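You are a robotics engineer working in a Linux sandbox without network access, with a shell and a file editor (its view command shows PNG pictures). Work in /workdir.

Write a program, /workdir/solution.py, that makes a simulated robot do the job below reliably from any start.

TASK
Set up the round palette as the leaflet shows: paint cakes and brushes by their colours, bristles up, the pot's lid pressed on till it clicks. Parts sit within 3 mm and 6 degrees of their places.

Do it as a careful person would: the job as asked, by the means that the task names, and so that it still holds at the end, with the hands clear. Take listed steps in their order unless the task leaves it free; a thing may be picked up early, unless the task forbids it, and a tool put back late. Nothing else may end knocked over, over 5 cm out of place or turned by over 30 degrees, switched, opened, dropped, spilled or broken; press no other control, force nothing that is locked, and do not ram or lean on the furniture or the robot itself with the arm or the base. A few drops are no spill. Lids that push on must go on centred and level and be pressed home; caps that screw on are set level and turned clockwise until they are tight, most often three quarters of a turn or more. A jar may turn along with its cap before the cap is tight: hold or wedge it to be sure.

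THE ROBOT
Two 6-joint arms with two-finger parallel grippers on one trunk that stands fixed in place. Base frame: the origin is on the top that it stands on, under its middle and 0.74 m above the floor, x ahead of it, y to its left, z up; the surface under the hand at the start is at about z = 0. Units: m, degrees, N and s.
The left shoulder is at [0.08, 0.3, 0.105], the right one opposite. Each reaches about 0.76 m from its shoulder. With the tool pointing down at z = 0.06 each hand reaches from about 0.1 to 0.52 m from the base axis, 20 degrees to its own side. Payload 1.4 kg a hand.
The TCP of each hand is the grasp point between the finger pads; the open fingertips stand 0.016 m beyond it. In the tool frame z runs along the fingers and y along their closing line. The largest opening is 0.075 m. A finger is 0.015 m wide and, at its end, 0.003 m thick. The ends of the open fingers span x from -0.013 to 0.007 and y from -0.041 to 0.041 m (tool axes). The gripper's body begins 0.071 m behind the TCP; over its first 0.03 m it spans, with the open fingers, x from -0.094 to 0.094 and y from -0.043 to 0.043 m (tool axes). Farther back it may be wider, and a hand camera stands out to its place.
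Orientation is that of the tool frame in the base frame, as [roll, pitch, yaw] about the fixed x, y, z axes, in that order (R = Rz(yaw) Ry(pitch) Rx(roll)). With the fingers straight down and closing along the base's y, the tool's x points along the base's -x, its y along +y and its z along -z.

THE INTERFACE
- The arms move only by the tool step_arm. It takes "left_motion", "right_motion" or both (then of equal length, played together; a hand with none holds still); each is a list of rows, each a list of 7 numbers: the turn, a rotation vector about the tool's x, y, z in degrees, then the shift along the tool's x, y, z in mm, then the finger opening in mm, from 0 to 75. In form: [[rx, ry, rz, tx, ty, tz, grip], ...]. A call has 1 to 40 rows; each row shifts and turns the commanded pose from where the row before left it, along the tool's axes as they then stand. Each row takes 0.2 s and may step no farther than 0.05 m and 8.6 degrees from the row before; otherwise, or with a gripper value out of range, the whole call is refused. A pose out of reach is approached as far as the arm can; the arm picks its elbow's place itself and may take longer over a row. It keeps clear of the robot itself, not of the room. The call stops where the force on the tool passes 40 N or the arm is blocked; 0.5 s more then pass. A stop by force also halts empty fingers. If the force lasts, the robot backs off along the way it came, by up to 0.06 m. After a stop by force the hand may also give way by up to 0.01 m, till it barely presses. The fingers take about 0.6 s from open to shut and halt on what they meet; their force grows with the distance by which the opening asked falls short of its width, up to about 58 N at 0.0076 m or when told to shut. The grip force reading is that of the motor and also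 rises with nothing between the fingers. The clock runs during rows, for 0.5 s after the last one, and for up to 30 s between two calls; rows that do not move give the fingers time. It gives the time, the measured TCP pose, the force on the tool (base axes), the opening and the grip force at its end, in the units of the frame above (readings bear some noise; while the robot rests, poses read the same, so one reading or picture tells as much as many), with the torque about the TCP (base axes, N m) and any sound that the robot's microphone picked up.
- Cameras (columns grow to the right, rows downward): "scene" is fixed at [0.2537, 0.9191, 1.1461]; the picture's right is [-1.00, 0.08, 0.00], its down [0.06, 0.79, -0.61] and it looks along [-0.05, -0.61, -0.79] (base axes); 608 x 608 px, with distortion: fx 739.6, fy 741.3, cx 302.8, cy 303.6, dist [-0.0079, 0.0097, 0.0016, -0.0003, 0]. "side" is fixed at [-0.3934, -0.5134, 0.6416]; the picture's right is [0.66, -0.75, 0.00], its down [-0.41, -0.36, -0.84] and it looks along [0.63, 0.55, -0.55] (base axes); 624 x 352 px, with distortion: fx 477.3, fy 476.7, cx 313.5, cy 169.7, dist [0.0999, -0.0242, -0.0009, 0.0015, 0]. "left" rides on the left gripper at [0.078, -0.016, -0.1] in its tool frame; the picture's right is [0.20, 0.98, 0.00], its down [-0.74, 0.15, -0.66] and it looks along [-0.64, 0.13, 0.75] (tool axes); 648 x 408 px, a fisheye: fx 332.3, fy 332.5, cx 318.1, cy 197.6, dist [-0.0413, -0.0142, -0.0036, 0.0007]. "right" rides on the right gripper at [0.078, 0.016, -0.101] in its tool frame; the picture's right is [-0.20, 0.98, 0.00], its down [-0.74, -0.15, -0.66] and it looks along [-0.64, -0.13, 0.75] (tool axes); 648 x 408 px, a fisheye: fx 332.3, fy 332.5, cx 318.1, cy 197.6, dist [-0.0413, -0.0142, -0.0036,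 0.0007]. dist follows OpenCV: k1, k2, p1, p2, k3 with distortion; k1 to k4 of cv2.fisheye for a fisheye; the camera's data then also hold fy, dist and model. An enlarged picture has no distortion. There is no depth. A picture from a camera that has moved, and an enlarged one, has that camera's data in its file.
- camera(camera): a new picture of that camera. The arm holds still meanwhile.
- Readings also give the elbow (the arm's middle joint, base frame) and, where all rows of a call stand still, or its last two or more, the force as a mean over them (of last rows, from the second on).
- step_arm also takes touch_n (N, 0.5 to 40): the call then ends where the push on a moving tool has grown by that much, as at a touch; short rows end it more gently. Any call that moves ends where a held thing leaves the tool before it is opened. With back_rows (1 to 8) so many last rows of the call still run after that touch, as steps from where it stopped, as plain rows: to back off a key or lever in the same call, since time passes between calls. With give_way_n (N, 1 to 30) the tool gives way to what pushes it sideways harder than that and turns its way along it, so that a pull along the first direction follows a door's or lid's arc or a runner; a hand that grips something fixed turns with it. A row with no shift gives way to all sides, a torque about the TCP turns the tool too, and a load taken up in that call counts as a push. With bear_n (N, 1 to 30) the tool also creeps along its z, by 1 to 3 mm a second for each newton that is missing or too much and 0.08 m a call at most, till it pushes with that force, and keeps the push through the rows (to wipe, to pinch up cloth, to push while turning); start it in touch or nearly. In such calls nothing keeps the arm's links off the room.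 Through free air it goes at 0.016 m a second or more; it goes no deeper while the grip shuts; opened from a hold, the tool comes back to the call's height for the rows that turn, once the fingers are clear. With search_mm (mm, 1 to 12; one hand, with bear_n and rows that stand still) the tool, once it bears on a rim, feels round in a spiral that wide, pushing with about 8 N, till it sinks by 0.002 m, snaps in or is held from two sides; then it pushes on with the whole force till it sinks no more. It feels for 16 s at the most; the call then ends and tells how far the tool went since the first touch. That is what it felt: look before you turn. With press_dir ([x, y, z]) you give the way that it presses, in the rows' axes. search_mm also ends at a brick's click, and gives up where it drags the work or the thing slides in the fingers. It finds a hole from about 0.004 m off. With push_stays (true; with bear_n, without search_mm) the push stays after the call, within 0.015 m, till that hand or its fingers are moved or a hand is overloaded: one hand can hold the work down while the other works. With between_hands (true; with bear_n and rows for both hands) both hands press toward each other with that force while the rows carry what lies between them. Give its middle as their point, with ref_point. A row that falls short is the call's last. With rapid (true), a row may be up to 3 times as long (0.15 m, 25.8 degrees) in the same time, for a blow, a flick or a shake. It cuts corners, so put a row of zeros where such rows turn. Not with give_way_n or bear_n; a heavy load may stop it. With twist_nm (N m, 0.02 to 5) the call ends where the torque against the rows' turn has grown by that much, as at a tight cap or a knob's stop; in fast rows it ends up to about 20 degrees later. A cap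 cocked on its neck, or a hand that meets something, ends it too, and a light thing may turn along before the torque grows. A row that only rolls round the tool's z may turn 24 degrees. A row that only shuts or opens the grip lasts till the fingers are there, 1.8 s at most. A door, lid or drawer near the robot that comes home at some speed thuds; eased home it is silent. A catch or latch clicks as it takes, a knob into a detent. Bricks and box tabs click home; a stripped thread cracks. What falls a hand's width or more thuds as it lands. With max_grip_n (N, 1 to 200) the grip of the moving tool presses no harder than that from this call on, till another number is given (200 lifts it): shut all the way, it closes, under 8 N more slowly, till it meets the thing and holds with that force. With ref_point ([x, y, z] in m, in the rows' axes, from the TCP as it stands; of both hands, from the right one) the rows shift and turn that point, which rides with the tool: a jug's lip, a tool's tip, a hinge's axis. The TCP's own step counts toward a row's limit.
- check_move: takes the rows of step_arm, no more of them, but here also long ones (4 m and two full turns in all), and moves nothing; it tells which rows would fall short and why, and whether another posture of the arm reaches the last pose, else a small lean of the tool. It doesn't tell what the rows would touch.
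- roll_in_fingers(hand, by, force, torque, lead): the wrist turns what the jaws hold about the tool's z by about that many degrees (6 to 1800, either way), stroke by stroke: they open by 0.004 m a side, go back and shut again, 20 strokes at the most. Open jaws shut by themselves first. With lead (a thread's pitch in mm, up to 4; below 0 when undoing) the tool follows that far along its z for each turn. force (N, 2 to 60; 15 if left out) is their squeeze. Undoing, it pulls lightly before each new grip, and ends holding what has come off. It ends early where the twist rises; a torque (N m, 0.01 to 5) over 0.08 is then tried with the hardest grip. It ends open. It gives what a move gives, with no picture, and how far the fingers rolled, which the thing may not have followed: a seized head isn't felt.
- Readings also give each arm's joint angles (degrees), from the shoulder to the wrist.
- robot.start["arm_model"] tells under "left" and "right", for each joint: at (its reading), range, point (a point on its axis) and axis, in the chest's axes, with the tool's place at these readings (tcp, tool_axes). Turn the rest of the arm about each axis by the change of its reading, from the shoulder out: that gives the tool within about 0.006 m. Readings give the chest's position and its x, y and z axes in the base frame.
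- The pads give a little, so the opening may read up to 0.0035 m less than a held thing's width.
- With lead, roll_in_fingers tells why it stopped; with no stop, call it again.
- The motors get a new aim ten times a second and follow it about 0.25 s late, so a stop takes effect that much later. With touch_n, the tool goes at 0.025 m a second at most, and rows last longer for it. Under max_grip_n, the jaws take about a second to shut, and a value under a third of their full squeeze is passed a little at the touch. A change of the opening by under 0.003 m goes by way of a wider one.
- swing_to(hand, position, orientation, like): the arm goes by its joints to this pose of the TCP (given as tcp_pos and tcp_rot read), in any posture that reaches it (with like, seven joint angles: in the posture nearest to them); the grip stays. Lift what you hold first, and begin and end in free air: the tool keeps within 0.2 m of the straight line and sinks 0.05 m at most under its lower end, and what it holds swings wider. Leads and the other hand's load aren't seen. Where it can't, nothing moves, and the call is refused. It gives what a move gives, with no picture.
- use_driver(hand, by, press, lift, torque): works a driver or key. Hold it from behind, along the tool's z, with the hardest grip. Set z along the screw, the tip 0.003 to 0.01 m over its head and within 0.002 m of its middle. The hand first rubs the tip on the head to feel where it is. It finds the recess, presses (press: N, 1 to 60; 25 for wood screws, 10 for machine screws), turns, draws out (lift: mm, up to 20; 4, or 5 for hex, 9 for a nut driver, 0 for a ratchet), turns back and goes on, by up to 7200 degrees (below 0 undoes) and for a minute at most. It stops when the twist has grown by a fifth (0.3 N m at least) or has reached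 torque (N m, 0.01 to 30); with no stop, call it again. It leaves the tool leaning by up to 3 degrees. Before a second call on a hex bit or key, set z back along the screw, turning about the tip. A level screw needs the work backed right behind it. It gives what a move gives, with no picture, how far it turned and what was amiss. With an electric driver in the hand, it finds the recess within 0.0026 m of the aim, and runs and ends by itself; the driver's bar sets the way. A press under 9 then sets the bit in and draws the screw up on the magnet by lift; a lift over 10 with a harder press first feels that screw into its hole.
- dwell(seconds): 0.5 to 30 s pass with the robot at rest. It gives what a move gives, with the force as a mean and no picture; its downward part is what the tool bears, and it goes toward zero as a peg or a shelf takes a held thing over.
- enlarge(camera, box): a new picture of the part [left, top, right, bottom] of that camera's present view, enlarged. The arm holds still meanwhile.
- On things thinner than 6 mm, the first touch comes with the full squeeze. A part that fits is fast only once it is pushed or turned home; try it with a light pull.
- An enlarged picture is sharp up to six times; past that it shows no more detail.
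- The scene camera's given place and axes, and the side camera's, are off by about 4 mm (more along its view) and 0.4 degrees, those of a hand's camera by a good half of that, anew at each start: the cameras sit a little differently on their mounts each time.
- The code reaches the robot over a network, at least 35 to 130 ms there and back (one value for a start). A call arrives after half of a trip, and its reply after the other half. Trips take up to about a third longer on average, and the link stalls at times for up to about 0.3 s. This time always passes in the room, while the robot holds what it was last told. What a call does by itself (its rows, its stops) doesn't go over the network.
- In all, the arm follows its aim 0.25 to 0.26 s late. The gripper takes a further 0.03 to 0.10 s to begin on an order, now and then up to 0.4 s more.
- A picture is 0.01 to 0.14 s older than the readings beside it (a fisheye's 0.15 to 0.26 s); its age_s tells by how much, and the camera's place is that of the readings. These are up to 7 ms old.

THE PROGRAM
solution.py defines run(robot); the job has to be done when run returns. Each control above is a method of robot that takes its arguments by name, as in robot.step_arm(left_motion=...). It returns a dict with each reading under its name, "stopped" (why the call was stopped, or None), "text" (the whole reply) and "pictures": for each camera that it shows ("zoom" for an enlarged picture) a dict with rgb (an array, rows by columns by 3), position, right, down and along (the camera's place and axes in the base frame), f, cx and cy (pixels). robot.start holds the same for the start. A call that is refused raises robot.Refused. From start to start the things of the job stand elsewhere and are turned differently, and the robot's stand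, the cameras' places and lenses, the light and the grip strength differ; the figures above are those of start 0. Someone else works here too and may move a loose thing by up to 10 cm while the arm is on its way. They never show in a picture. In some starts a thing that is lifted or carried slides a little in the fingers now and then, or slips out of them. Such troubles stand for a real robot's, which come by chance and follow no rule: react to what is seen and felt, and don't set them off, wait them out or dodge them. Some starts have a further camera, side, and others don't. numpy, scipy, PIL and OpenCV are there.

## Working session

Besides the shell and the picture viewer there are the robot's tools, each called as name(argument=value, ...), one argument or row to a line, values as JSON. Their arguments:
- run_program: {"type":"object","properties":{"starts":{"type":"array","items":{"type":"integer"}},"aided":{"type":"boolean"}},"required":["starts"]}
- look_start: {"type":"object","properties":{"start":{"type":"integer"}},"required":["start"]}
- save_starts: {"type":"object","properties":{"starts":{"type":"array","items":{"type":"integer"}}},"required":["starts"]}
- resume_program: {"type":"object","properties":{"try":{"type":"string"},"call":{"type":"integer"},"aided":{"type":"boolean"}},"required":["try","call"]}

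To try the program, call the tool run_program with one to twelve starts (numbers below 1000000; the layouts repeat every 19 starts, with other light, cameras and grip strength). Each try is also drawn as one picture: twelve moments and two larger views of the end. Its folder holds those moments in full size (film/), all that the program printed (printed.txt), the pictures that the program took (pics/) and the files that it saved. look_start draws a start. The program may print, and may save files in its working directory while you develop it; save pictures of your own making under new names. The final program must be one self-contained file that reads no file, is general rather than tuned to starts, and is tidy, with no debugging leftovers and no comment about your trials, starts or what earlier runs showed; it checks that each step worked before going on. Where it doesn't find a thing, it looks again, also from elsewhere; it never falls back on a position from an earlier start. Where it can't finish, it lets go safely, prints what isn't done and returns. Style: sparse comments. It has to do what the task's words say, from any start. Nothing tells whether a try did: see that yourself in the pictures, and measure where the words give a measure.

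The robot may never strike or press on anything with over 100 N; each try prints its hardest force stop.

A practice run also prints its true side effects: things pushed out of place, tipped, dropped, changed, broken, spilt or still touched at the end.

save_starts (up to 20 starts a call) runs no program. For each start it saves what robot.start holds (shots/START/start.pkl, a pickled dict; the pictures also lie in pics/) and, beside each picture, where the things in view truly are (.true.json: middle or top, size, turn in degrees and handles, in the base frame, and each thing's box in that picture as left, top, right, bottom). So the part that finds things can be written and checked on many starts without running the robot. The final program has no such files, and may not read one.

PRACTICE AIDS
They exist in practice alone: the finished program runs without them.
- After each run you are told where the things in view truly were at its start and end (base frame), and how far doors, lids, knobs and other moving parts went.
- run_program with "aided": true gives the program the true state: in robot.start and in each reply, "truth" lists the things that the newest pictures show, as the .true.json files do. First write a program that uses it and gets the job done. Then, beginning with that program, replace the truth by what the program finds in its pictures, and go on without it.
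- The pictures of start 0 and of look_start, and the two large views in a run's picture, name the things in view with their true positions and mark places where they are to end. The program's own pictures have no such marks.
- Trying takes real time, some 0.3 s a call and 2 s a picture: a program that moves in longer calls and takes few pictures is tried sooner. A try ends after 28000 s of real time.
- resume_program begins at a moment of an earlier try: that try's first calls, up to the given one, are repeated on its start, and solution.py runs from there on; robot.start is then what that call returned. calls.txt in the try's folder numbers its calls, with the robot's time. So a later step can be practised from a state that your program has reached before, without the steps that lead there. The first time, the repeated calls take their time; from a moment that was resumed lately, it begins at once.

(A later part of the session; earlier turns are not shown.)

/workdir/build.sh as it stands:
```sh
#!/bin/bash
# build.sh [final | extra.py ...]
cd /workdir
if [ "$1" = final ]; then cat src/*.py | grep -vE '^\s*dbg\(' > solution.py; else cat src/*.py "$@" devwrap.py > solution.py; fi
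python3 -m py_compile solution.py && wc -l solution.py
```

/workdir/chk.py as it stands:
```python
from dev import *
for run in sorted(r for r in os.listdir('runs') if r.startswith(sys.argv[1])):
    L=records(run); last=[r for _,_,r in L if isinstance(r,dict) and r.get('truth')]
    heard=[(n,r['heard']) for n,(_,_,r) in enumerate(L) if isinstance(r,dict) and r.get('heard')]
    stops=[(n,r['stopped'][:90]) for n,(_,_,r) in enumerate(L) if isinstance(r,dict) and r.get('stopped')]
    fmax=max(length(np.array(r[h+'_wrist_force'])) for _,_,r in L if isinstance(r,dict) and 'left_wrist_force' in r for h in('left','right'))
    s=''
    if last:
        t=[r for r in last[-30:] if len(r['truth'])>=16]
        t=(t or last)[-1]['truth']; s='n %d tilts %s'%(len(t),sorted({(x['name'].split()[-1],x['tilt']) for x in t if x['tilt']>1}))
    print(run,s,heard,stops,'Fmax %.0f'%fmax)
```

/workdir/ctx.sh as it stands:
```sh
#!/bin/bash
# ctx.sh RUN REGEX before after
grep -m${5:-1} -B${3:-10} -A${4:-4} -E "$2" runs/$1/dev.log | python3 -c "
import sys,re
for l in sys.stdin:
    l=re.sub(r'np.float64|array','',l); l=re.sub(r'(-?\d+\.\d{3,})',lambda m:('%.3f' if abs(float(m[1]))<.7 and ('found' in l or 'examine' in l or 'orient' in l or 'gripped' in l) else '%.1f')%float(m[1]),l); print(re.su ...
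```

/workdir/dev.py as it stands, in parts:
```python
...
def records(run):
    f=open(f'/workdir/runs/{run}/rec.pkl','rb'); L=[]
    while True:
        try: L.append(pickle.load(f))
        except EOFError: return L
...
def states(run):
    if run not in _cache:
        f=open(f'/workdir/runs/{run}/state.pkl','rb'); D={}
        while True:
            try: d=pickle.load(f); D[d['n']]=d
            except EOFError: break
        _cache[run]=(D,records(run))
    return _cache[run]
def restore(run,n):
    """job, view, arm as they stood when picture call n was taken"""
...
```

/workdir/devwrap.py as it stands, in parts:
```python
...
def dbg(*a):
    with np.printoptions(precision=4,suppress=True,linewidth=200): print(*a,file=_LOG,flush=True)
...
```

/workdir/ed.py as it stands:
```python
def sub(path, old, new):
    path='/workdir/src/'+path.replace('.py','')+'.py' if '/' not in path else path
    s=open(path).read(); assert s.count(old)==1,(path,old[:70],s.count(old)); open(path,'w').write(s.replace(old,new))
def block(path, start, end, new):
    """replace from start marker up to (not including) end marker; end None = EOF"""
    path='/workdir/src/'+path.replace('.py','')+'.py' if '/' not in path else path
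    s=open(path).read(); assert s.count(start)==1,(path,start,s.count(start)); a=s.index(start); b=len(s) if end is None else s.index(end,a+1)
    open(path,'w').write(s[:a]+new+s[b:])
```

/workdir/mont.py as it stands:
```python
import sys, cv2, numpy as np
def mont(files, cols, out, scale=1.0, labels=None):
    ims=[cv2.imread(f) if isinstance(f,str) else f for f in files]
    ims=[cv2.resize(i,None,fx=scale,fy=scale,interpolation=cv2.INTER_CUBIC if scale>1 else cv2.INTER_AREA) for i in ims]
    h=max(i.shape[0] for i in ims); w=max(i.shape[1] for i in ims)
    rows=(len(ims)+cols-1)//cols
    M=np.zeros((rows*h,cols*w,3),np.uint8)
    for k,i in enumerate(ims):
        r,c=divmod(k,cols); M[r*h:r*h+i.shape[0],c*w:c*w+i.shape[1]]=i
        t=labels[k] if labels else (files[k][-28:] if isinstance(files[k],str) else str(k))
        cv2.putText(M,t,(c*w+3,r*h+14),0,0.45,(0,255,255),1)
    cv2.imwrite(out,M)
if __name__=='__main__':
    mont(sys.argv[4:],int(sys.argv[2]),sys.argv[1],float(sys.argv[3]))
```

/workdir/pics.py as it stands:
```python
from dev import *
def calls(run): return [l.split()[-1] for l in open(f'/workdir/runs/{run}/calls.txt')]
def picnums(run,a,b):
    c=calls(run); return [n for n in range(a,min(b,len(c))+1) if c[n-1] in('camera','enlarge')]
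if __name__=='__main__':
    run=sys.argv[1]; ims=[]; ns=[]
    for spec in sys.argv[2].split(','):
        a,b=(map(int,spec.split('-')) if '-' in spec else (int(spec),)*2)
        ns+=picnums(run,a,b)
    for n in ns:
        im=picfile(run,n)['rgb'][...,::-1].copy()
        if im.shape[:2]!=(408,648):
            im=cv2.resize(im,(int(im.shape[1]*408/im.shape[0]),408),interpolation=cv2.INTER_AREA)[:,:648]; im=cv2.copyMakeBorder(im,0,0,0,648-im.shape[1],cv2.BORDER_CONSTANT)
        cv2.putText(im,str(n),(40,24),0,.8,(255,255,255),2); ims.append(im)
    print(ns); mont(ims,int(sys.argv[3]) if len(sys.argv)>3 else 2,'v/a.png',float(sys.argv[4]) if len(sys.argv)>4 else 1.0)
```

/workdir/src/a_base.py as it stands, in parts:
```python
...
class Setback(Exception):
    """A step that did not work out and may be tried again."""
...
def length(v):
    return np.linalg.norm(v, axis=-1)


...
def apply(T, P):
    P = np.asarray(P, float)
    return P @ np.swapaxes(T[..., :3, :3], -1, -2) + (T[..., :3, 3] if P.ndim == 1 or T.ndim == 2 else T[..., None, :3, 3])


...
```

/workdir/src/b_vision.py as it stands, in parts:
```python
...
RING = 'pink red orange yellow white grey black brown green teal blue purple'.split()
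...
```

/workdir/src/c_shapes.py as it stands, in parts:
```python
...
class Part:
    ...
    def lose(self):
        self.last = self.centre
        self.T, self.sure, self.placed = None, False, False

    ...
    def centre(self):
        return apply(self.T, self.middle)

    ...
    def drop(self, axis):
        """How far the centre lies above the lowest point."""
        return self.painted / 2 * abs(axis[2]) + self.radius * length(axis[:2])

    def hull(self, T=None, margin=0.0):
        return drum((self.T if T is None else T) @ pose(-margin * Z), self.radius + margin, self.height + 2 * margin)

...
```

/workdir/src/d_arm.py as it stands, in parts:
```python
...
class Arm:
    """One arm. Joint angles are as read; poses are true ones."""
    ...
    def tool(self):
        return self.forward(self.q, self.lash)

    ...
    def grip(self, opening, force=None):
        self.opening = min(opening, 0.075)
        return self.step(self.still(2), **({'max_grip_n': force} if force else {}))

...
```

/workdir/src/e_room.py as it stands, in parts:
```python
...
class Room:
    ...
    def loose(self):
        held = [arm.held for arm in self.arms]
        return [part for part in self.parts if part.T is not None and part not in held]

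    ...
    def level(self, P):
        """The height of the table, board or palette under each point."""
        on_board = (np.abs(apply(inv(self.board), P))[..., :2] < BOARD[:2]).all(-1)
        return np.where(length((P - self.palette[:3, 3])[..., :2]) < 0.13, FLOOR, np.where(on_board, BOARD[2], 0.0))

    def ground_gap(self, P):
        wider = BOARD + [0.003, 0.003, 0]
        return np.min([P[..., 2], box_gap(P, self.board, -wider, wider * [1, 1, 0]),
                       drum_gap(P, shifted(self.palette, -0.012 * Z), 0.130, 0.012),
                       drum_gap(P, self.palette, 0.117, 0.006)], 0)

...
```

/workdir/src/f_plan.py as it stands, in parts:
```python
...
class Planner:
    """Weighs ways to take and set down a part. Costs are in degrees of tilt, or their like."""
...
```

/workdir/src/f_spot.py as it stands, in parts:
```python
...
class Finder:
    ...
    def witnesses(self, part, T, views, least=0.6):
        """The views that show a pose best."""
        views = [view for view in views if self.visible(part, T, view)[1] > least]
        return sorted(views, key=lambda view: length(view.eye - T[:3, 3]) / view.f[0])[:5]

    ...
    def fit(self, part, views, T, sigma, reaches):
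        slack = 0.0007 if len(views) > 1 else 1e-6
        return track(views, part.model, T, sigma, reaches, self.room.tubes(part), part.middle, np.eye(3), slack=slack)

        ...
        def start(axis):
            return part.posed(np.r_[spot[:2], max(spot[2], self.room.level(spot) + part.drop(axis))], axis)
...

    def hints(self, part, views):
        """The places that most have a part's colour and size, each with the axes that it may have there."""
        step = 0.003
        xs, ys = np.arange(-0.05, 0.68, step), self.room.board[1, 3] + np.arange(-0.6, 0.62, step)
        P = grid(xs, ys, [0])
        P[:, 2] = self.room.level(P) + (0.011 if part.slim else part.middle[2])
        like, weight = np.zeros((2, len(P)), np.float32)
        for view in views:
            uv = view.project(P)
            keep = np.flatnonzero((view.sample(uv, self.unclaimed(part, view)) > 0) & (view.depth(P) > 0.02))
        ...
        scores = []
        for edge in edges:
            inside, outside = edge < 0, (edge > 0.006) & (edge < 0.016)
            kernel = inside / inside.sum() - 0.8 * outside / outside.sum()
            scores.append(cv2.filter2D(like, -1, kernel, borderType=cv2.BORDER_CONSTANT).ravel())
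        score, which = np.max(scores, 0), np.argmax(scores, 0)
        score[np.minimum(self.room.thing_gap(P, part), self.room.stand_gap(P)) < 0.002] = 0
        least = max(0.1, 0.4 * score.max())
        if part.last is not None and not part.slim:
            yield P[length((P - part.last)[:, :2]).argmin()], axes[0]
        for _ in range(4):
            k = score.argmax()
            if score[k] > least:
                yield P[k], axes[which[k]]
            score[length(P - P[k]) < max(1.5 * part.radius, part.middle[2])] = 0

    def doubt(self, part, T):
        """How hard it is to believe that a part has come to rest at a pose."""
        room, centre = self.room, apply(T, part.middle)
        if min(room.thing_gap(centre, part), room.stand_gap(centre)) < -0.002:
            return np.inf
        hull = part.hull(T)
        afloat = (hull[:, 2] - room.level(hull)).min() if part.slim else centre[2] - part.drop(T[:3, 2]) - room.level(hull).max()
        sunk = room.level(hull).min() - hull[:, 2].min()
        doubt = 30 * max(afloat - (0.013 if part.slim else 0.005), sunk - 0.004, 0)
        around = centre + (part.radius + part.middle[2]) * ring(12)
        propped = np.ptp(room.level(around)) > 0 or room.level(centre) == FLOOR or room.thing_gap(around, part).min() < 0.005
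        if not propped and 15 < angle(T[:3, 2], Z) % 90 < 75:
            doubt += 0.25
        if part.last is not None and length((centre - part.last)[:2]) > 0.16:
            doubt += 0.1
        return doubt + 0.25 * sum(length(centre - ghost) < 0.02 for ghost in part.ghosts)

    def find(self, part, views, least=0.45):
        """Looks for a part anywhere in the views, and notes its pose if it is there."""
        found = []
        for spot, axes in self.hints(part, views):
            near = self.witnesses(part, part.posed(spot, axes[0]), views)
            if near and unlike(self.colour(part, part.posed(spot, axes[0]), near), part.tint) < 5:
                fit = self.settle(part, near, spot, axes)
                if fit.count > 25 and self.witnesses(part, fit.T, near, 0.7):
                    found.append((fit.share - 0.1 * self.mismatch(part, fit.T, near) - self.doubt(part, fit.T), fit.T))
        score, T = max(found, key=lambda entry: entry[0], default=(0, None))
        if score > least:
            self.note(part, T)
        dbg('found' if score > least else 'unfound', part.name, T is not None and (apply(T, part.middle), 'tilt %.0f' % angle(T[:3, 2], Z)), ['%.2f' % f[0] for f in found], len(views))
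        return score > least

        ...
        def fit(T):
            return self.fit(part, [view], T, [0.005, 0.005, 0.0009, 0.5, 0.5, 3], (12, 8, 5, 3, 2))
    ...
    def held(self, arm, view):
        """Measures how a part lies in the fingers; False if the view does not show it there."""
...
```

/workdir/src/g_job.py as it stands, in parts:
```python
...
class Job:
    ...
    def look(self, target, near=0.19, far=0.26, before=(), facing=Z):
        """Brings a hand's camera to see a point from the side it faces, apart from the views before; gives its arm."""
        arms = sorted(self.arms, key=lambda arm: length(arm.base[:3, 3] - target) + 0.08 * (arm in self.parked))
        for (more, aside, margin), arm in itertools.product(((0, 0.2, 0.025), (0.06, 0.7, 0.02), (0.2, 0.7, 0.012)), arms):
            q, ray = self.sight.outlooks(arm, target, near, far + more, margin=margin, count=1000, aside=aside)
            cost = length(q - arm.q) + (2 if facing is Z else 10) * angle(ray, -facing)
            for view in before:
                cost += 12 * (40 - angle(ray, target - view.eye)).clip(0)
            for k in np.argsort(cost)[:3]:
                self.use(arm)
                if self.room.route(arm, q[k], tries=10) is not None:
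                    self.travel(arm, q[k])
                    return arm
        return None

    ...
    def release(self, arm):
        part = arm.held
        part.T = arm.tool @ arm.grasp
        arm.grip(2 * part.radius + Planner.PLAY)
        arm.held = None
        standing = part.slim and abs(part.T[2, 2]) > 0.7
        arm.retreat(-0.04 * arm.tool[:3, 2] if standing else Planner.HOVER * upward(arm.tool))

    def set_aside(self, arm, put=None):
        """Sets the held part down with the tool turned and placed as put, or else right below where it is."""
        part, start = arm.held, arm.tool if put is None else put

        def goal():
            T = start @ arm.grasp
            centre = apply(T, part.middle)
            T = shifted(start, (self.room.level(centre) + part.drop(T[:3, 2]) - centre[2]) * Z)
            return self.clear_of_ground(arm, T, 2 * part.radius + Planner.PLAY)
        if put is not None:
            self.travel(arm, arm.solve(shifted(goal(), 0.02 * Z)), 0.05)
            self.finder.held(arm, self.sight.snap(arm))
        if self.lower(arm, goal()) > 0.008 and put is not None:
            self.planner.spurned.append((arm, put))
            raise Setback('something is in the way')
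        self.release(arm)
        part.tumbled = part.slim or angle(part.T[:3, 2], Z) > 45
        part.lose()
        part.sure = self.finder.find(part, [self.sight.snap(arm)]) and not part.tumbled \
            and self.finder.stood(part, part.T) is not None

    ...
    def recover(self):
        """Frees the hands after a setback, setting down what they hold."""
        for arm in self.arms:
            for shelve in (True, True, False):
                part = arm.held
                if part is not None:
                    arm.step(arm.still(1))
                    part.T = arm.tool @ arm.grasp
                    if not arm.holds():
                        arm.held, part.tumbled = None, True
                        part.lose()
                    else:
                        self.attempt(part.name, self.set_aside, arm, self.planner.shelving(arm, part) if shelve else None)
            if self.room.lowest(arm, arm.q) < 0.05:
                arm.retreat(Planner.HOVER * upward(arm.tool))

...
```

```bash
cd /workdir && python3 chk.py 015; ./ctx.sh 015_start21 "INJECT DROP lid" 2 22; echo; ./ctx.sh 015_start3 "INJECT DROP dish" 0 40
```

```text
015_start0 n 16 tilts [] [(490, 'thud'), (535, 'thud'), (617, 'snap')] [] Fmax 11
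015_start12 n 16 tilts [] [(418, 'thud'), (588, 'thud'), (632, 'snap')] [] Fmax 12
015_start15 n 16 tilts [] [(129, 'thud'), (558, 'snap'), (637, 'thud')] [] Fmax 16
015_start18 n 16 tilts [] [(132, 'thud'), (226, 'thud'), (508, 'snap')] [] Fmax 13
015_start21 n 16 tilts [] [(343, 'thud'), (1228, 'thud')] [] Fmax 5
015_start25 n 16 tilts [] [(546, 'snap')] [] Fmax 13
015_start3 n 16 tilts [('cake', 90)] [(962, 'thud'), (1036, 'snap')] [(925, 'stopped in row 3 (left hand): the held thing left the tool; the commanded pose is now the ')] Fmax 15
015_start9 n 16 tilts [] [(240, 'thud'), (366, 'thud'), (509, 'thud'), (570, 'thud'), (692, 'snap'), (724, 'thud')] [] Fmax 15
 held 0.96 [-1.0 0.5 -0.4 0.0 -0.4 -0.0] 0.1
 check palette 0.91 102 [0.1 -0.0 -0.03 ]
INJECT DROP lid at [0.3 -0.2 0.1 ] call 467
 width 0.0
SETBACK lid injected drop call 469
unfound lid False [] 1
unfound lid False [] 1
unfound lid False [] 1
unfound lid False [] 1
unfound lid False [] 1
unfound lid False [] 1
unfound lid False [] 1
unfound lid False [] 1
unfound lid False [] 1
unfound lid False [] 1
unfound lid (([0.465 , 0.241, 0.038]), 'tilt 90') ['0.18'] 1
unfound lid False [] 1
unfound lid False [] 1
unfound lid False [] 1
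unfound lid (([0.202, -0.604, 0.011]), 'tilt 15') ['-0.17', '-1.29', '-0.93', '-0.18'] 14
SETBACK lid it is nowhere to be seen call 498
unfound lid False [] 1
unfound lid False [] 1
unfound lid False [] 1
unfound lid False [] 1

INJECT DROP dish at [0.3 0.2 0.2] call 893
 width 0.0
SETBACK dish injected drop call 895
found dish (([0.337, 0.208, 0.021 ]), 'tilt 0') ['0.62'] 1
 examine dish 0.80 colour 2.1 [0.337 0.209 0.021] 0.0
 orient dish [0.262 0.015 ] call 904
===== dish call 904 cost 8 ('left', True, 0.1, ([-26., 7., 119., 57., 2., 94.]), ([-56., 25., 91., 65., 2., 54.]))
 confirm dish 0.75 colour 1.7 [0.5 -0.2 -0.4] 0.1
 confirm dish 0.77 colour 1.7 [-0.2 0.1 -0.3] 0.0
 lower 6.9 [0.1 -0.4 6.2] [0.2 0.3 0. ]
 lower -0.0 [1.4 0.0 1.5 ] [-0.1 0.7 0.8]
 gripped 0.041 [-0.254 0.401 -1.1] [-0.3 0.4 0.1]
 held 0.66 [-0.6 -0.8 -0.1 -0.1 -0.2 0.0] 0.0
 check palette 0.94 61 [-0.0 -0.1 -0.0]
 held 0.72 [0.1 0.5 -0.1 -0.1 0.0 -0.0] 0.0
 palette 0.91 95 [1.0 -0.3 -0.3 -0.1 -0.1 0.2 ]
 off [1.0 1.7 25.2] call 918
 held 0.74 [-0.3 -0.2 0.1 -0.0 -0.1 0.0] 0.0
 palette 0.92 81 [0.3 -0.6 -0.3 0.0 -0.1 0.08 ]
 off [1.1 0.9 9.8] call 920
 held 0.72 [-0.2 0.2 0.4 -0.0 -0.0 -0.0] 0.0
 palette 0.91 80 [0.2 -1.0 -0.4 0.0 -0.2 0.0]
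 off [-0.6 0.0 8.7] call 922
 lower -0.7 [0.5 -0.7 -0.9] [-0.7 -1. -0.1]
STOPPED call 925 stopped in row 3 (left hand): the held thing left the tool; the commanded pose is now the measured one
SETBACK dish stopped in row 3 (left hand): the held thing left the tool; the commanded pose is now the measured one call 925
===== dish call 926 cost 10 ('right', True, 0.1, ([61., 28., 87., 67., -1., -93.]), ([61., 28., 87., 67., -1., -93.]))
 confirm dish 0.84 colour 1.8 [-0.0 1.1 -0.3 ] 0.0
 confirm dish 0.87 colour 1.8 [-0.4 0.6 -0.1] 0.1
 lower 5.6 [-0.7 0.2 4.8] [0.3 -0.8 -0.2]
 lower -0.0 [-0.7 -0.2 0.3] [0.3 0. 0.2]
 gripped 0.041 [-0.639 0.104 -0.223] [0.3 -0.8 0. ]
 held 0.83 [-0.2 0.1 0.2 0.0 -0.2 0.0] 0.0
 check palette 0.96 173 [-0.0 0.0 -0.0]
 held 0.85 [0.1 -0.1 -0.1 0.0 -0.1 0.0] 0.0
 palette 0.96 101 [-0.0 -0.1 -0.4 0.0 -0.0 -0.0 ]
 off [-0.2 0.0 21.9] call 940
 held 0.84 [-0.0 0.1 0.1 0.0 0.0 -0. ] 0.0
 palette 0.97 97 [0.1 -0.2 -0.7 0.0 -0.0 -0.0]
 off [-0.3 -0.3 11.2] call 942
 lower 2.0 [0.1 -0.2 1.8] [-1.5 -1.7 -0.2]
```

```bash
cd /workdir && python3 - <<'E'
from dev import *
L=records('015_start3')
for n in range(922,927):
    nm,k,r=L[n]; print(n,nm,{a:(np.array(b).round(1)[[0,-1]].tolist(),len(b)) if isinstance(b,list) else b for a,b in k.items()},r['left_gripper_width'],r['left_finger_force'],r['stopped'])
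L=records('015_start21')
for n in (466,467,468,469,472,480,1290):
    r=L[n][2]
    for t in r.get('truth') or []:
        if 'lid' in t['name'] or 'pot' in t['name']: print(n,t)
E
python3 pics.py 015_start21 470-476 3 0.7
```

```text
[472, 474, 475, 476]Traceback (most recent call last):
  File "<stdin>", line 4, in <module>
KeyError: 'left_gripper_width'
```

View /workdir/v/a.png

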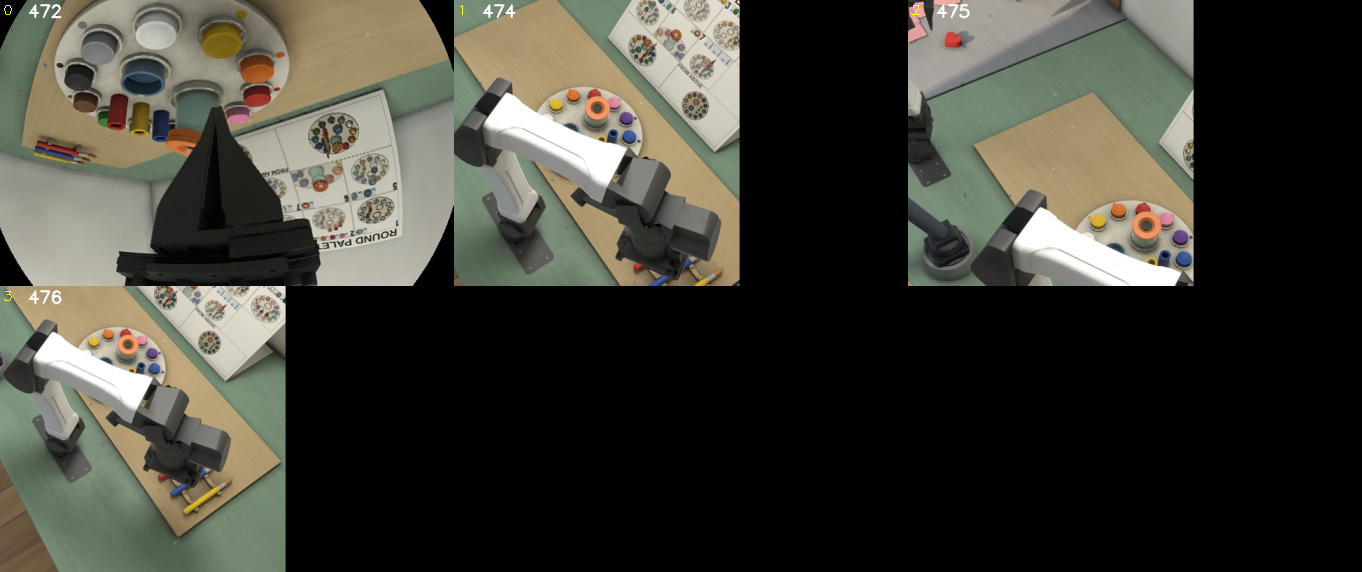

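```bash
cd /workdir && python3 - <<'E'
from dev import *
L=records('015_start3')
for n in range(921,927):
    nm,k,r=L[n]; print(n,nm,{a:(np.array(b).round(1)[[0,-1]].tolist(),len(b)) if isinstance(b,list) else b for a,b in k.items()},r.get('left_gripper_width'),r.get('left_finger_force'),r.get('stopped'),r.get('t'))
L=records('015_start21')
for n in (466,467,468,469,472,480,1290):
    r=L[n][2]
    for t in r.get('truth') or []:
        if 'lid' in t['name'] or 'pot' in t['name']: print(n,t)
E
./ctx.sh 015_start3 "INJECT DROP black" 0 30;  ./ctx.sh 015_start9 "no clear way" 6 6; ./ctx.sh 015_start12 "INJECT DROP blue" 0 22
```

```text
921 step_arm {'left_motion': ([[-0.0, 0.4, 0.1, -1.3, -0.7, -0.2, 0.0], [0.0, 0.0, 0.0, 0.0, 0.0, 0.0, 0.0]], 3)} 0.0408 21.4 None 2399.1
922 camera {'camera': 'left'} None None None None
923 step_arm {'left_motion': ([[0.1, -0.0, -0.0, 0.3, 0.4, 2.0, 0.0], [0.0, 0.0, 0.0, 0.0, 0.0, 0.0, 0.0]], 5)} 0.0408 21.6 None 2401.1
924 step_arm {'left_motion': ([[0.0, 0.0, 0.0, 0.0, 0.0, 0.0, 50.0], [0.0, 0.0, 0.0, 0.0, 0.0, 0.0, 50.0]], 2)} 0.0519 16.5 None 2402.8
925 step_arm {'left_motion': ([[-0.0, 0.0, 0.0, -0.0, -0.1, -3.4, 50.0], [0.0, 0.0, 0.0, 0.0, 0.0, 0.0, 50.0]], 7)} 0.0515 5.2 stopped in row 3 (left hand): the held thing left the tool; the commanded pose is now the measured one 2404.0
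926 step_arm {'left_motion': ([[-0.0, -0.0, -0.0, 0.0, -0.1, -3.4, 50.0], [0.0, 0.0, 0.0, 0.0, 0.0, 0.0, 50.0]], 7)} 0.0498 0.1 None 2406.0
466 {'name': 'rinsing pot', 'centre': [0.349, -0.178, 0.052], 'size': [0.05, 0.05, 0.056], 'yaw': -44.0, 'tilt': 0, 'foot_top_z': [0.024, 0.08]}
467 {'name': 'rinsing pot', 'centre': [0.349, -0.178, 0.052], 'size': [0.05, 0.05, 0.056], 'yaw': -44.0, 'tilt': 0, 'foot_top_z': [0.024, 0.08]}
468 {'name': 'rinsing pot', 'centre': [0.349, -0.178, 0.052], 'size': [0.05, 0.05, 0.056], 'yaw': -44.0, 'tilt': 0, 'foot_top_z': [0.024, 0.08]}
469 {'name': 'rinsing pot', 'centre': [0.349, -0.178, 0.052], 'size': [0.05, 0.05, 0.056], 'yaw': -44.0, 'tilt': 0, 'foot_top_z': [0.024, 0.08]}
472 {'name': 'rinsing pot', 'centre': [0.349, -0.178, 0.052], 'size': [0.05, 0.05, 0.056], 'yaw': -44.0, 'tilt': 0, 'foot_top_z': [0.024, 0.08]}
480 {'name': 'rinsing pot', 'centre': [0.349, -0.178, 0.052], 'size': [0.05, 0.05, 0.056], 'yaw': -44.0, 'tilt': 0, 'foot_top_z': [0.024, 0.08]}
1290 {'name': 'rinsing pot', 'centre': [0.349, -0.178, 0.052], 'size': [0.05, 0.05, 0.056], 'yaw': -44.0, 'tilt': 0, 'foot_top_z': [0.024, 0.08]}
INJECT DROP black cake at [0.2 0.5 0.1] call 353
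 width 0.0
SETBACK black cake injected drop call 355
unfound black cake False [] 1
unfound black cake (([0.004, -0.072, 0.012]), 'tilt 75') ['0.56', '0.07'] 1
unfound black cake False [] 1
unfound black cake (([0.098, -0.385, 0.019]), 'tilt 29') ['0.22'] 1
unfound black cake (([0.515, 0.164, 0.018]), 'tilt 33') ['0.02'] 1
unfound black cake (([0.103, 0.225, 0.016]), 'tilt 51') ['0.02'] 1
unfound black cake (([0.099, 0.340, 0.018]), 'tilt 75') ['0.28', '0.27'] 1
unfound black cake False [] 1
unfound black cake False [] 1
unfound black cake False [] 1
unfound black cake False [] 1
unfound black cake False [] 1
unfound black cake (([0.102, -0.384, 0.018 ]), 'tilt 98') ['0.22'] 1
unfound black cake (([0.103, -0.218, 0.016]), 'tilt 64') ['0.01'] 1
unfound black cake (([0.089, 0.270, -0.003]), 'tilt 44') ['-0.41', '-inf', '-0.48'] 14
SETBACK black cake it is nowhere to be seen call 383
unfound black cake False [] 1
unfound black cake (([0.005 , -0.072, 0.012]), 'tilt 77') ['0.54', '0.09'] 1
unfound black cake False [] 1
unfound black cake (([0.097, -0.398 , 0.009]), 'tilt 46') ['-inf'] 1
unfound black cake False [] 1
unfound black cake False [] 1
unfound black cake False [] 1
unfound black cake False [] 1
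unfound black cake (([0.520, 0.073, 0.012 ]), 'tilt 51') ['-inf', '0.23'] 1
unfound black cake (([0.520, 0.123, 0.013]), 'tilt 84') ['0.05'] 1
unfound black cake False [] 1
unfound black cake (([-0.03 , 0.059, 0.004]), 'tilt 38') ['0.25'] 1
 off [-0.8 0.6 11.6] call 123
 lower -0.7 [-0.7 -0.0 -1.0] [-0.2 0.7 4.4]
 palette 0.95 132 [-0.2 -0.1 0.3 -0.1 -0.0 -0.15 ]
 seated red cake 0.83 35 [-0.6 -0.0 -0.0 ] tilt 0.2 colour 0.3 call 127
 examine orange cake 0.87 colour 0.1 [0.166 -0.178 0.012] 30.6
===== orange cake call 132 cost 39 ('left', True, 0.0, ([-82., 44., 63., 65., -25., -97.]), ([-31., 8., 114., 58., -7., 91.]))
SETBACK orange cake no clear way call 133
===== orange cake call 133 cost 53 ('right', False, 0.0, ([47., -26., 146., 53., 8., 48.]), ([76., 5., 125., 53., 16., -84.]))
 confirm orange cake 0.71 colour 0.3 [1.4 -1.3 0.4] 0.2
 confirm orange cake 0.69 colour 0.4 [-0.5 0.7 0.5] 0.2
 lower 5.6 [-0.2 1.0 6.3] [0.6 -0.9 0.9]
 lower -0.0 [-0.2 -1.0 -0.8] [0.3 0.8 0.8]
 gripped 0.029 [-0.161 0.092 -0.177] [0.1 -0.6 0.2]
INJECT DROP blue cake at [0.3 -0.0 0.1] call 228
 width 0.0
SETBACK blue cake injected drop call 230
found blue cake (([0.326, -0.040, 0.032 ]), 'tilt 0') ['0.88'] 1
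 palette 0.97 189 [-0.5 -0.2 -0.6 -0.0 0.1 -0.1]
 palette 0.95 92 [-0.5 -0.3 0.2 -0.1 0.1 -0.1 ]
 examine blue cake 0.94 colour 0.3 [0.326 -0.041 0.032] 0.0
 orient blue cake [0.004 0.015 ] call 239
===== blue cake call 239 cost 399 ('left', False, 0.0, ([-47., 12., 118., 8., 23., 26.]), ([-88., 7., 127., 46., -29., 82.]))
 confirm blue cake 0.84 colour 0.4 [1.2 0.3 -0.4] 0.0
 confirm blue cake 0.86 colour 1.4 [-0.8 -0.5 0.2] 0.1
 lower 3.5 [0.8 -0.1 2.8] [-0.5 -0.5 -0.5]
 lower -0.0 [-0.5 -0.1 0.7 ] [-0.3 0.6 -0.7]
 gripped 0.029 [-0.137 -0.695 0.71 ] [-0.2 1.5 1.6]
 held 0.77 [-1.4 0.1 1.0 0.0 -1.0 -0.1] 0.0
 held 0.88 [-0.1 -0.6 0.1 0.0 0.1 -0.0] 0.0
 lower 13.0 [1.1 0.8 12.0] [-1.1 0.5 -0.3]
 lower 3.0 [0.1 -0.2 2.3 ] [-0.4 -1.4 -1.3]
 lower -0.0 [-1.2 0.4 -0.2 ] [0.9 0.3 0.3]
unfound blue cake False [] 1
unfound blue cake False [] 1
unfound blue cake False [] 1
unfound blue cake False [] 1
```

```bash
cd /workdir && for r in runs/015_*; do echo $r; grep -E "INJECT DROP|orient|examine (lid|pot|dish)|=====.*False" $r/dev.log | sed -E 's/ +/ /g; s/array//g' | cut -c1-70; done
```

```text
runs/015_start0
INJECT DROP pink cake at [0.381 0.244 0.1042] call 91
 orient pink cake [0.015 0.0264] call 102
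INJECT DROP blue cake at [0.2619 0.213 0.0742] call 239
 orient blue cake [0.0018 0.015 ] call 250
===== blue cake call 250 cost 365 ('left', False, 0.044, ([-70., -1., 
 orient blue cake [0.0461 0.0041] call 278
===== blue cake call 278 cost 141 ('left', False, 0.044, ([-76., -4., 
 orient blue cake [0.0293 0.015 ] call 305
===== brown cake call 420 cost 102 ('left', False, 0.044, ([-12., -11.
 examine dish 0.80 colour 2.3 [0.4119 0.4179 0.0211] 0.0
INJECT DROP dish at [0.283 0.2254 0.1664] call 489
 examine dish 0.81 colour 1.0 [0.2894 0.2228 0.021 ] 0.0
 orient dish [0.2358 0.015 ] call 500
INJECT DROP pot at [0.2965 0.238 0.1613] call 534
 examine pot 0.88 colour 0.5 [0.3368 0.2274 0.0399] 0.0
 orient pot [0.3334 0.015 ] call 554
INJECT DROP yellow brush at [ 0.3176 -0.3477 0.1109] call 666
===== yellow brush call 675 cost 226 ('right', False, 0.017, ([ -8., -
runs/015_start12
INJECT DROP blue cake at [ 0.3035 -0.0046 0.1028] call 228
 orient blue cake [0.0042 0.015 ] call 239
===== blue cake call 239 cost 399 ('left', False, 0.044, ([-47., 12., 
 orient blue cake [0.0033 0.0494] call 313
===== blue cake call 313 cost 114 ('left', False, 0.044, ([-44., 20., 
INJECT DROP grey cake at [0.2061 0.1096 0.159 ] call 417
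 orient grey cake [0.0304 0.015 ] call 428
INJECT DROP dish at [0.403 0.29 0.1456] call 515
 examine dish 0.86 colour 1.2 [0.4035 0.2912 0.0209] 0.0
 orient dish [0.3409 0.015 ] call 526
INJECT DROP lid at [ 0.3199 -0.3089 0.1661] call 587
 examine lid 0.87 colour 0.6 [ 0.3201 -0.3101 0.0185] 0.0
 orient lid [0.2394 0.015 ] call 598
INJECT DROP red brush at [ 0.2636 -0.1152 0.1153] call 720
===== red brush call 729 cost 168 ('left', False, 0.021, ([-75., 37., 
runs/015_start15
INJECT DROP orange cake at [ 0.3079 -0.2515 0.1688] call 128
 orient orange cake [0.015 0.0666] call 139
===== purple cake call 276 cost 44 ('left', False, 0.044, ([-27., 5., 
INJECT DROP grey cake at [ 0.2279 -0.1575 0.0621] call 357
 orient grey cake [0.0275 0.015 ] call 368
INJECT DROP pot at [0.3903 0.0102 0.0901] call 468
 examine pot 0.84 colour 0.8 [0.3902 0.0104 0.0401] 0.0
 orient pot [0.3175 0.015 ] call 479
INJECT DROP lid at [ 0.391 -0.2768 0.0959] call 517
 examine lid 0.83 colour 0.4 [ 0.4195 -0.2989 0.0246] 13.5
 orient lid [0.0947 0.015 ] call 528
INJECT DROP red brush at [ 0.3062 -0.3593 0.1438] call 636
runs/015_start18
INJECT DROP orange cake at [ 0.3023 -0.2892 0.1657] call 131
 orient orange cake [0.0353 0.015 ] call 142
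INJECT DROP teal cake at [ 0.3157 -0.2064 0.1721] call 225
 orient teal cake [0.0433 0.015 ] call 236
INJECT DROP dish at [ 0.2854 -0.0724 0.0633] call 395
 examine dish 0.79 colour 1.2 [ 0.2805 -0.0743 0.0356] 9.4
 orient dish [0.2014 0.015 ] call 406
INJECT DROP pot at [0.4053 0.1721 0.0802] call 443
 examine pot 0.89 colour 0.7 [0.4051 0.1721 0.0399] 0.0
 orient pot [0.4005 0.015 ] call 454
INJECT DROP blue brush at [ 0.2695 -0.4416 0.0894] call 528
runs/015_start21
INJECT DROP pink cake at [ 0.4136 -0.1671 0.0603] call 84
 orient pink cake [0.0271 0.015 ] call 95
===== purple cake call 223 cost 43 ('left', False, 0.044, ([-17., 3., 
INJECT DROP brown cake at [0.1426 0.0529 0.0994] call 342
 orient brown cake [0.0544 0.015 ] call 354
INJECT DROP pot at [ 0.3647 -0.1383 0.0851] call 416
 examine pot 0.84 colour 0.7 [ 0.3476 -0.1262 0.0623] 44.1
 orient pot [0.2429 0.015 ] call 427
INJECT DROP lid at [ 0.3482 -0.1774 0.104 ] call 467
 examine pot 0.23 colour 15.7 [ 0.3515 -0.1782 0.0465] 5.3
 examine pot 0.02 colour 1.1 [0.004 0.2166 0.0293] 114.0
 examine pot 0.12 colour 1.7 [ 0.1235 -0.7771 0.0382] 50.6
 examine pot 0.19 colour 1.2 [-0.0237 -0.0584 0.0323] 49.4
 examine pot 0.03 colour 1.6 [ 0.1472 -0.1417 0.0279] 96.1
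INJECT DROP yellow brush at [ 0.2649 -0.4594 0.1706] call 1227
runs/015_start25
INJECT DROP red cake at [ 0.313 -0.2317 0.093 ] call 105
 orient red cake [0.0392 0.015 ] call 116
INJECT DROP purple cake at [0.4586 0.1599 0.101 ] call 250
 orient purple cake [0.025 0.015] call 261
===== purple cake call 261 cost 51 ('left', False, 0.044, ([-15., 33.,
INJECT DROP dish at [ 0.2698 -0.065 0.0795] call 427
 examine dish 0.81 colour 1.7 [ 0.2746 -0.0716 0.035 ] 8.2
 orient dish [0.2584 0.015 ] call 442
INJECT DROP pot at [ 0.3746 -0.0066 0.0858] call 478
INJECT DROP blue brush at [ 0.2761 -0.4195 0.1325] call 576
runs/015_start3
INJECT DROP orange cake at [0.3642 0.0156 0.0891] call 125
 orient orange cake [0.0543 0.015 ] call 136
===== orange cake call 136 cost 110 ('left', False, 0.044, ([-49., 29.
===== black cake call 341 cost 131 ('left', False, 0.044, ([ 20., 10.,
INJECT DROP black cake at [0.1683 0.464 0.0666] call 353
INJECT DROP dish at [0.3316 0.2099 0.1807] call 893
 examine dish 0.80 colour 2.1 [0.3372 0.2088 0.0211] 0.0
 orient dish [0.2619 0.015 ] call 904
INJECT DROP pot at [0.29 0.1932 0.1616] call 961
 examine pot 0.85 colour 1.0 [0.3261 0.1798 0.04 ] 0.0
 orient pot [0.3351 0.015 ] call 972
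INJECT DROP blue brush at [ 0.3435 -0.1604 0.1447] call 1056
===== blue brush call 1091 cost 120 ('left', False, 0.026, ([-64., 57.
runs/015_start9
===== orange cake call 133 cost 53 ('right', False, 0.044, ([ 47., -26
INJECT DROP teal cake at [0.3051 0.2244 0.1708] call 239
 orient teal cake [0.0072 0.0649] call 255
===== teal cake call 255 cost 117 ('left', False, 0.044, ([ 9., -23., 
INJECT DROP white cake at [0.3206 0.426 0.1822] call 365
 orient white cake [0.0233 0.015 ] call 376
INJECT DROP pot at [0.3579 0.2788 0.1787] call 508
 examine pot 0.86 colour 0.5 [0.3409 0.2673 0.0401] 0.0
 orient pot [0.3603 0.015 ] call 519
INJECT DROP lid at [0.2728 0.0021 0.1729] call 569
 examine lid 0.88 colour 1.0 [ 0.3081 -0.0463 0.019 ] 0.0
 orient lid [0.0107 0.015 ] call 589
===== lid call 589 cost 389 ('right', False, 0.07, ([ 43., -3., 140., 
 examine lid 0.60 colour 1.4 [ 0.2552 -0.0927 0.017 ] 13.1
 orient lid [0.0088 0.015 ] call 614
===== lid call 614 cost 376 ('left', False, 0.07, ([-84., 42., 84., 56
 examine lid 0.83 colour 0.6 [ 0.2208 -0.0803 0.039 ] 91.1
 orient lid [0.0886 0.0326] call 642
===== lid call 642 cost 124 ('right', False, 0.07, ([ 28., 1., 130., 5
INJECT DROP blue brush at [ 0.2973 -0.2389 0.1687] call 723
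===== blue brush call 732 cost 199 ('left', False, 0.017, ([-68., 51.,
```

```bash
cd /workdir && python3 - <<'E'
from ed import *
sub('e_room','''    def ground_gap(self, P):
''','''    def perches(self, part, centre):
        """The tops of the other parts that a part with this centre would overhang."""
        return [np.r_[other.centre[:2], other.hull()[:, 2].max()] for other in self.loose()
                if other is not part and length((other.centre - centre)[:2]) < other.radius + part.radius]

    def ground_gap(self, P):
''')
sub('f_spot','''        if part.last is not None and not part.slim:
            yield P[length((P - part.last)[:, :2]).argmin()], axes[0]
''','''        for spot in self.landings(part):
            yield spot, [Z] if part.slim else axes[0]
''')
sub('f_spot','''    def hints(self, part, views):
''','''    def landings(self, part):
        """Where a part's centre would be had it fallen straight down: on the ground, on another part or in its socket."""
        if part.last is None:
            return []
        if part.slim:
            seat = apply(self.room.palette @ part.seat, part.middle)
            return [seat] if length((seat - part.last)[:2]) < 0.02 else []
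        below = np.r_[part.last[:2], self.room.level(part.last)]
        return [spot + part.middle for spot in [below] + self.room.perches(part, part.last)]

    def hints(self, part, views):
''')
sub('f_spot','''        afloat = (hull[:, 2] - room.level(hull)).min() if part.slim else centre[2] - part.drop(T[:3, 2]) - room.level(hull).max()
''','''        support = max([room.level(hull).max()] + [top[2] for top in room.perches(part, centre)])
        afloat = (hull[:, 2] - room.level(hull)).min() if part.slim else centre[2] - part.drop(T[:3, 2]) - support
''')
sub('f_spot','''self.witnesses(part, fit.T, near, 0.7):''','''self.witnesses(part, fit.T, near, 0.65):''')
sub('g_job','''        arm.held = None
        standing''','''        arm.held, part.sure = None, False
        standing''')
sub('g_job','''        self.release(arm)
        part.sure = False
        part.placed = part.sure''','''        self.release(arm)
        part.placed = part.sure''')
sub('g_job','''                        arm.held, part.tumbled = None, True
                        part.lose()
''','''                        arm.held, part.tumbled = None, True
                        part.lose()
                        arm.grip(2 * part.radius + Planner.PLAY)
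''')
sub('g_job','''        arms = sorted(self.arms, key=lambda arm: length(arm.base[:3, 3] - target) + 0.08 * (arm in self.parked))
''','''        arms = sorted(self.arms, key=lambda arm: length(arm.base[:3, 3] - target) + 0.08 * (arm in self.parked))
''')
E
cat > t24.py <<'E'
from dev import *
for n in (472,474,475,476):
    job,v,arm=restore('015_start21',n); p=job.by['lid']; print(n,p.T,p.last); t=time.time()
    job.finder.find(p,[v],.6); print(time.time()-t)
D,L=states('015_start21')
for n in [k for k in D if 476<k<500]:
    job,v,arm=restore('015_start21',n); p=job.by['lid']; job.finder.find(p,[v],.6)
E
python3 t24.py; grep -n "inside = " src/f_sight.py
```

```text
472 None [ 0.349 -0.177  0.104]
unfound lid False [] 1
1.8024508953094482
474 None [ 0.349 -0.177  0.104]
found lid (array([ 0.346, -0.182,  0.083]), 'tilt 36') ['0.65'] 1
3.0974390506744385
475 None [ 0.349 -0.177  0.104]
found lid (array([ 0.345, -0.183,  0.084]), 'tilt 33') ['0.73'] 1
3.4484474658966064
476 None [ 0.349 -0.177  0.104]
found lid (array([ 0.346, -0.183,  0.085]), 'tilt 34') ['0.71'] 1
3.1041746139526367
found lid (array([ 0.346, -0.183,  0.085]), 'tilt 15') ['0.82'] 1
found lid (array([ 0.346, -0.183,  0.085]), 'tilt 17') ['0.77'] 1
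unfound lid False [] 1
unfound lid False [] 1
found lid (array([ 0.346, -0.184,  0.084]), 'tilt 15') ['0.84'] 1
unfound lid False [] 1
unfound lid (array([0.465, 0.241, 0.038]), 'tilt 90') ['0.18'] 1
unfound lid False [] 1
unfound lid False [] 1
unfound lid False [] 1
210:        inside = unit(self.rng.uniform([-aside, -0.28, 1], [aside, -0.28, 1], (count, 3)))
```

```bash
cd /workdir && cat > inj2.py <<'E'


# ---- development only: let go of some parts at lift-off or near the seat, to practise recovery ----
CAP=1000
_follow=Arm.follow; _inj={}
def _follow2(s,way,pace=1.0):
    if not _inj:
        rng=np.random.default_rng(int(np.asarray(s.robot.start['pictures']['scene']['rgb'],np.int64).sum())%100000)
        names=[n+' cake' for n in rng.choice(RING,1)]+list(rng.choice(['dish','pot'],1))+['lid']+[n+' brush' for n in rng.choice(['blue','yellow','red'],2,replace=False)]
        _inj.update({str(n):(int(rng.choice([1,2,2,2,3,4] if n!='lid' else [2,2,3])),rng.uniform(.7,1.05)) for n in names}); _inj['']=0; dbg('INJECT PLAN',_inj)
    if s.held is not None and _inj.get(s.held.name):
        n,f=_inj[s.held.name]; _inj[s.held.name]=(n-1,f) if n>1 else 0
        if n==1:
            _follow(s,way[:max(1,int(len(way)*f))],pace); dbg('INJECT DROP',s.held.name,'at',apply(s.tool@s.grasp,s.held.middle),'call',REC.n)
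            s.grip(2*s.held.radius+.012); s.grip(0); dbg('  width',s.width)
            raise Setback('injected drop')
    return _follow(s,way,pace)
Arm.follow=_follow2
E
./build.sh inj2.py
```

```text
2253 solution.py
```

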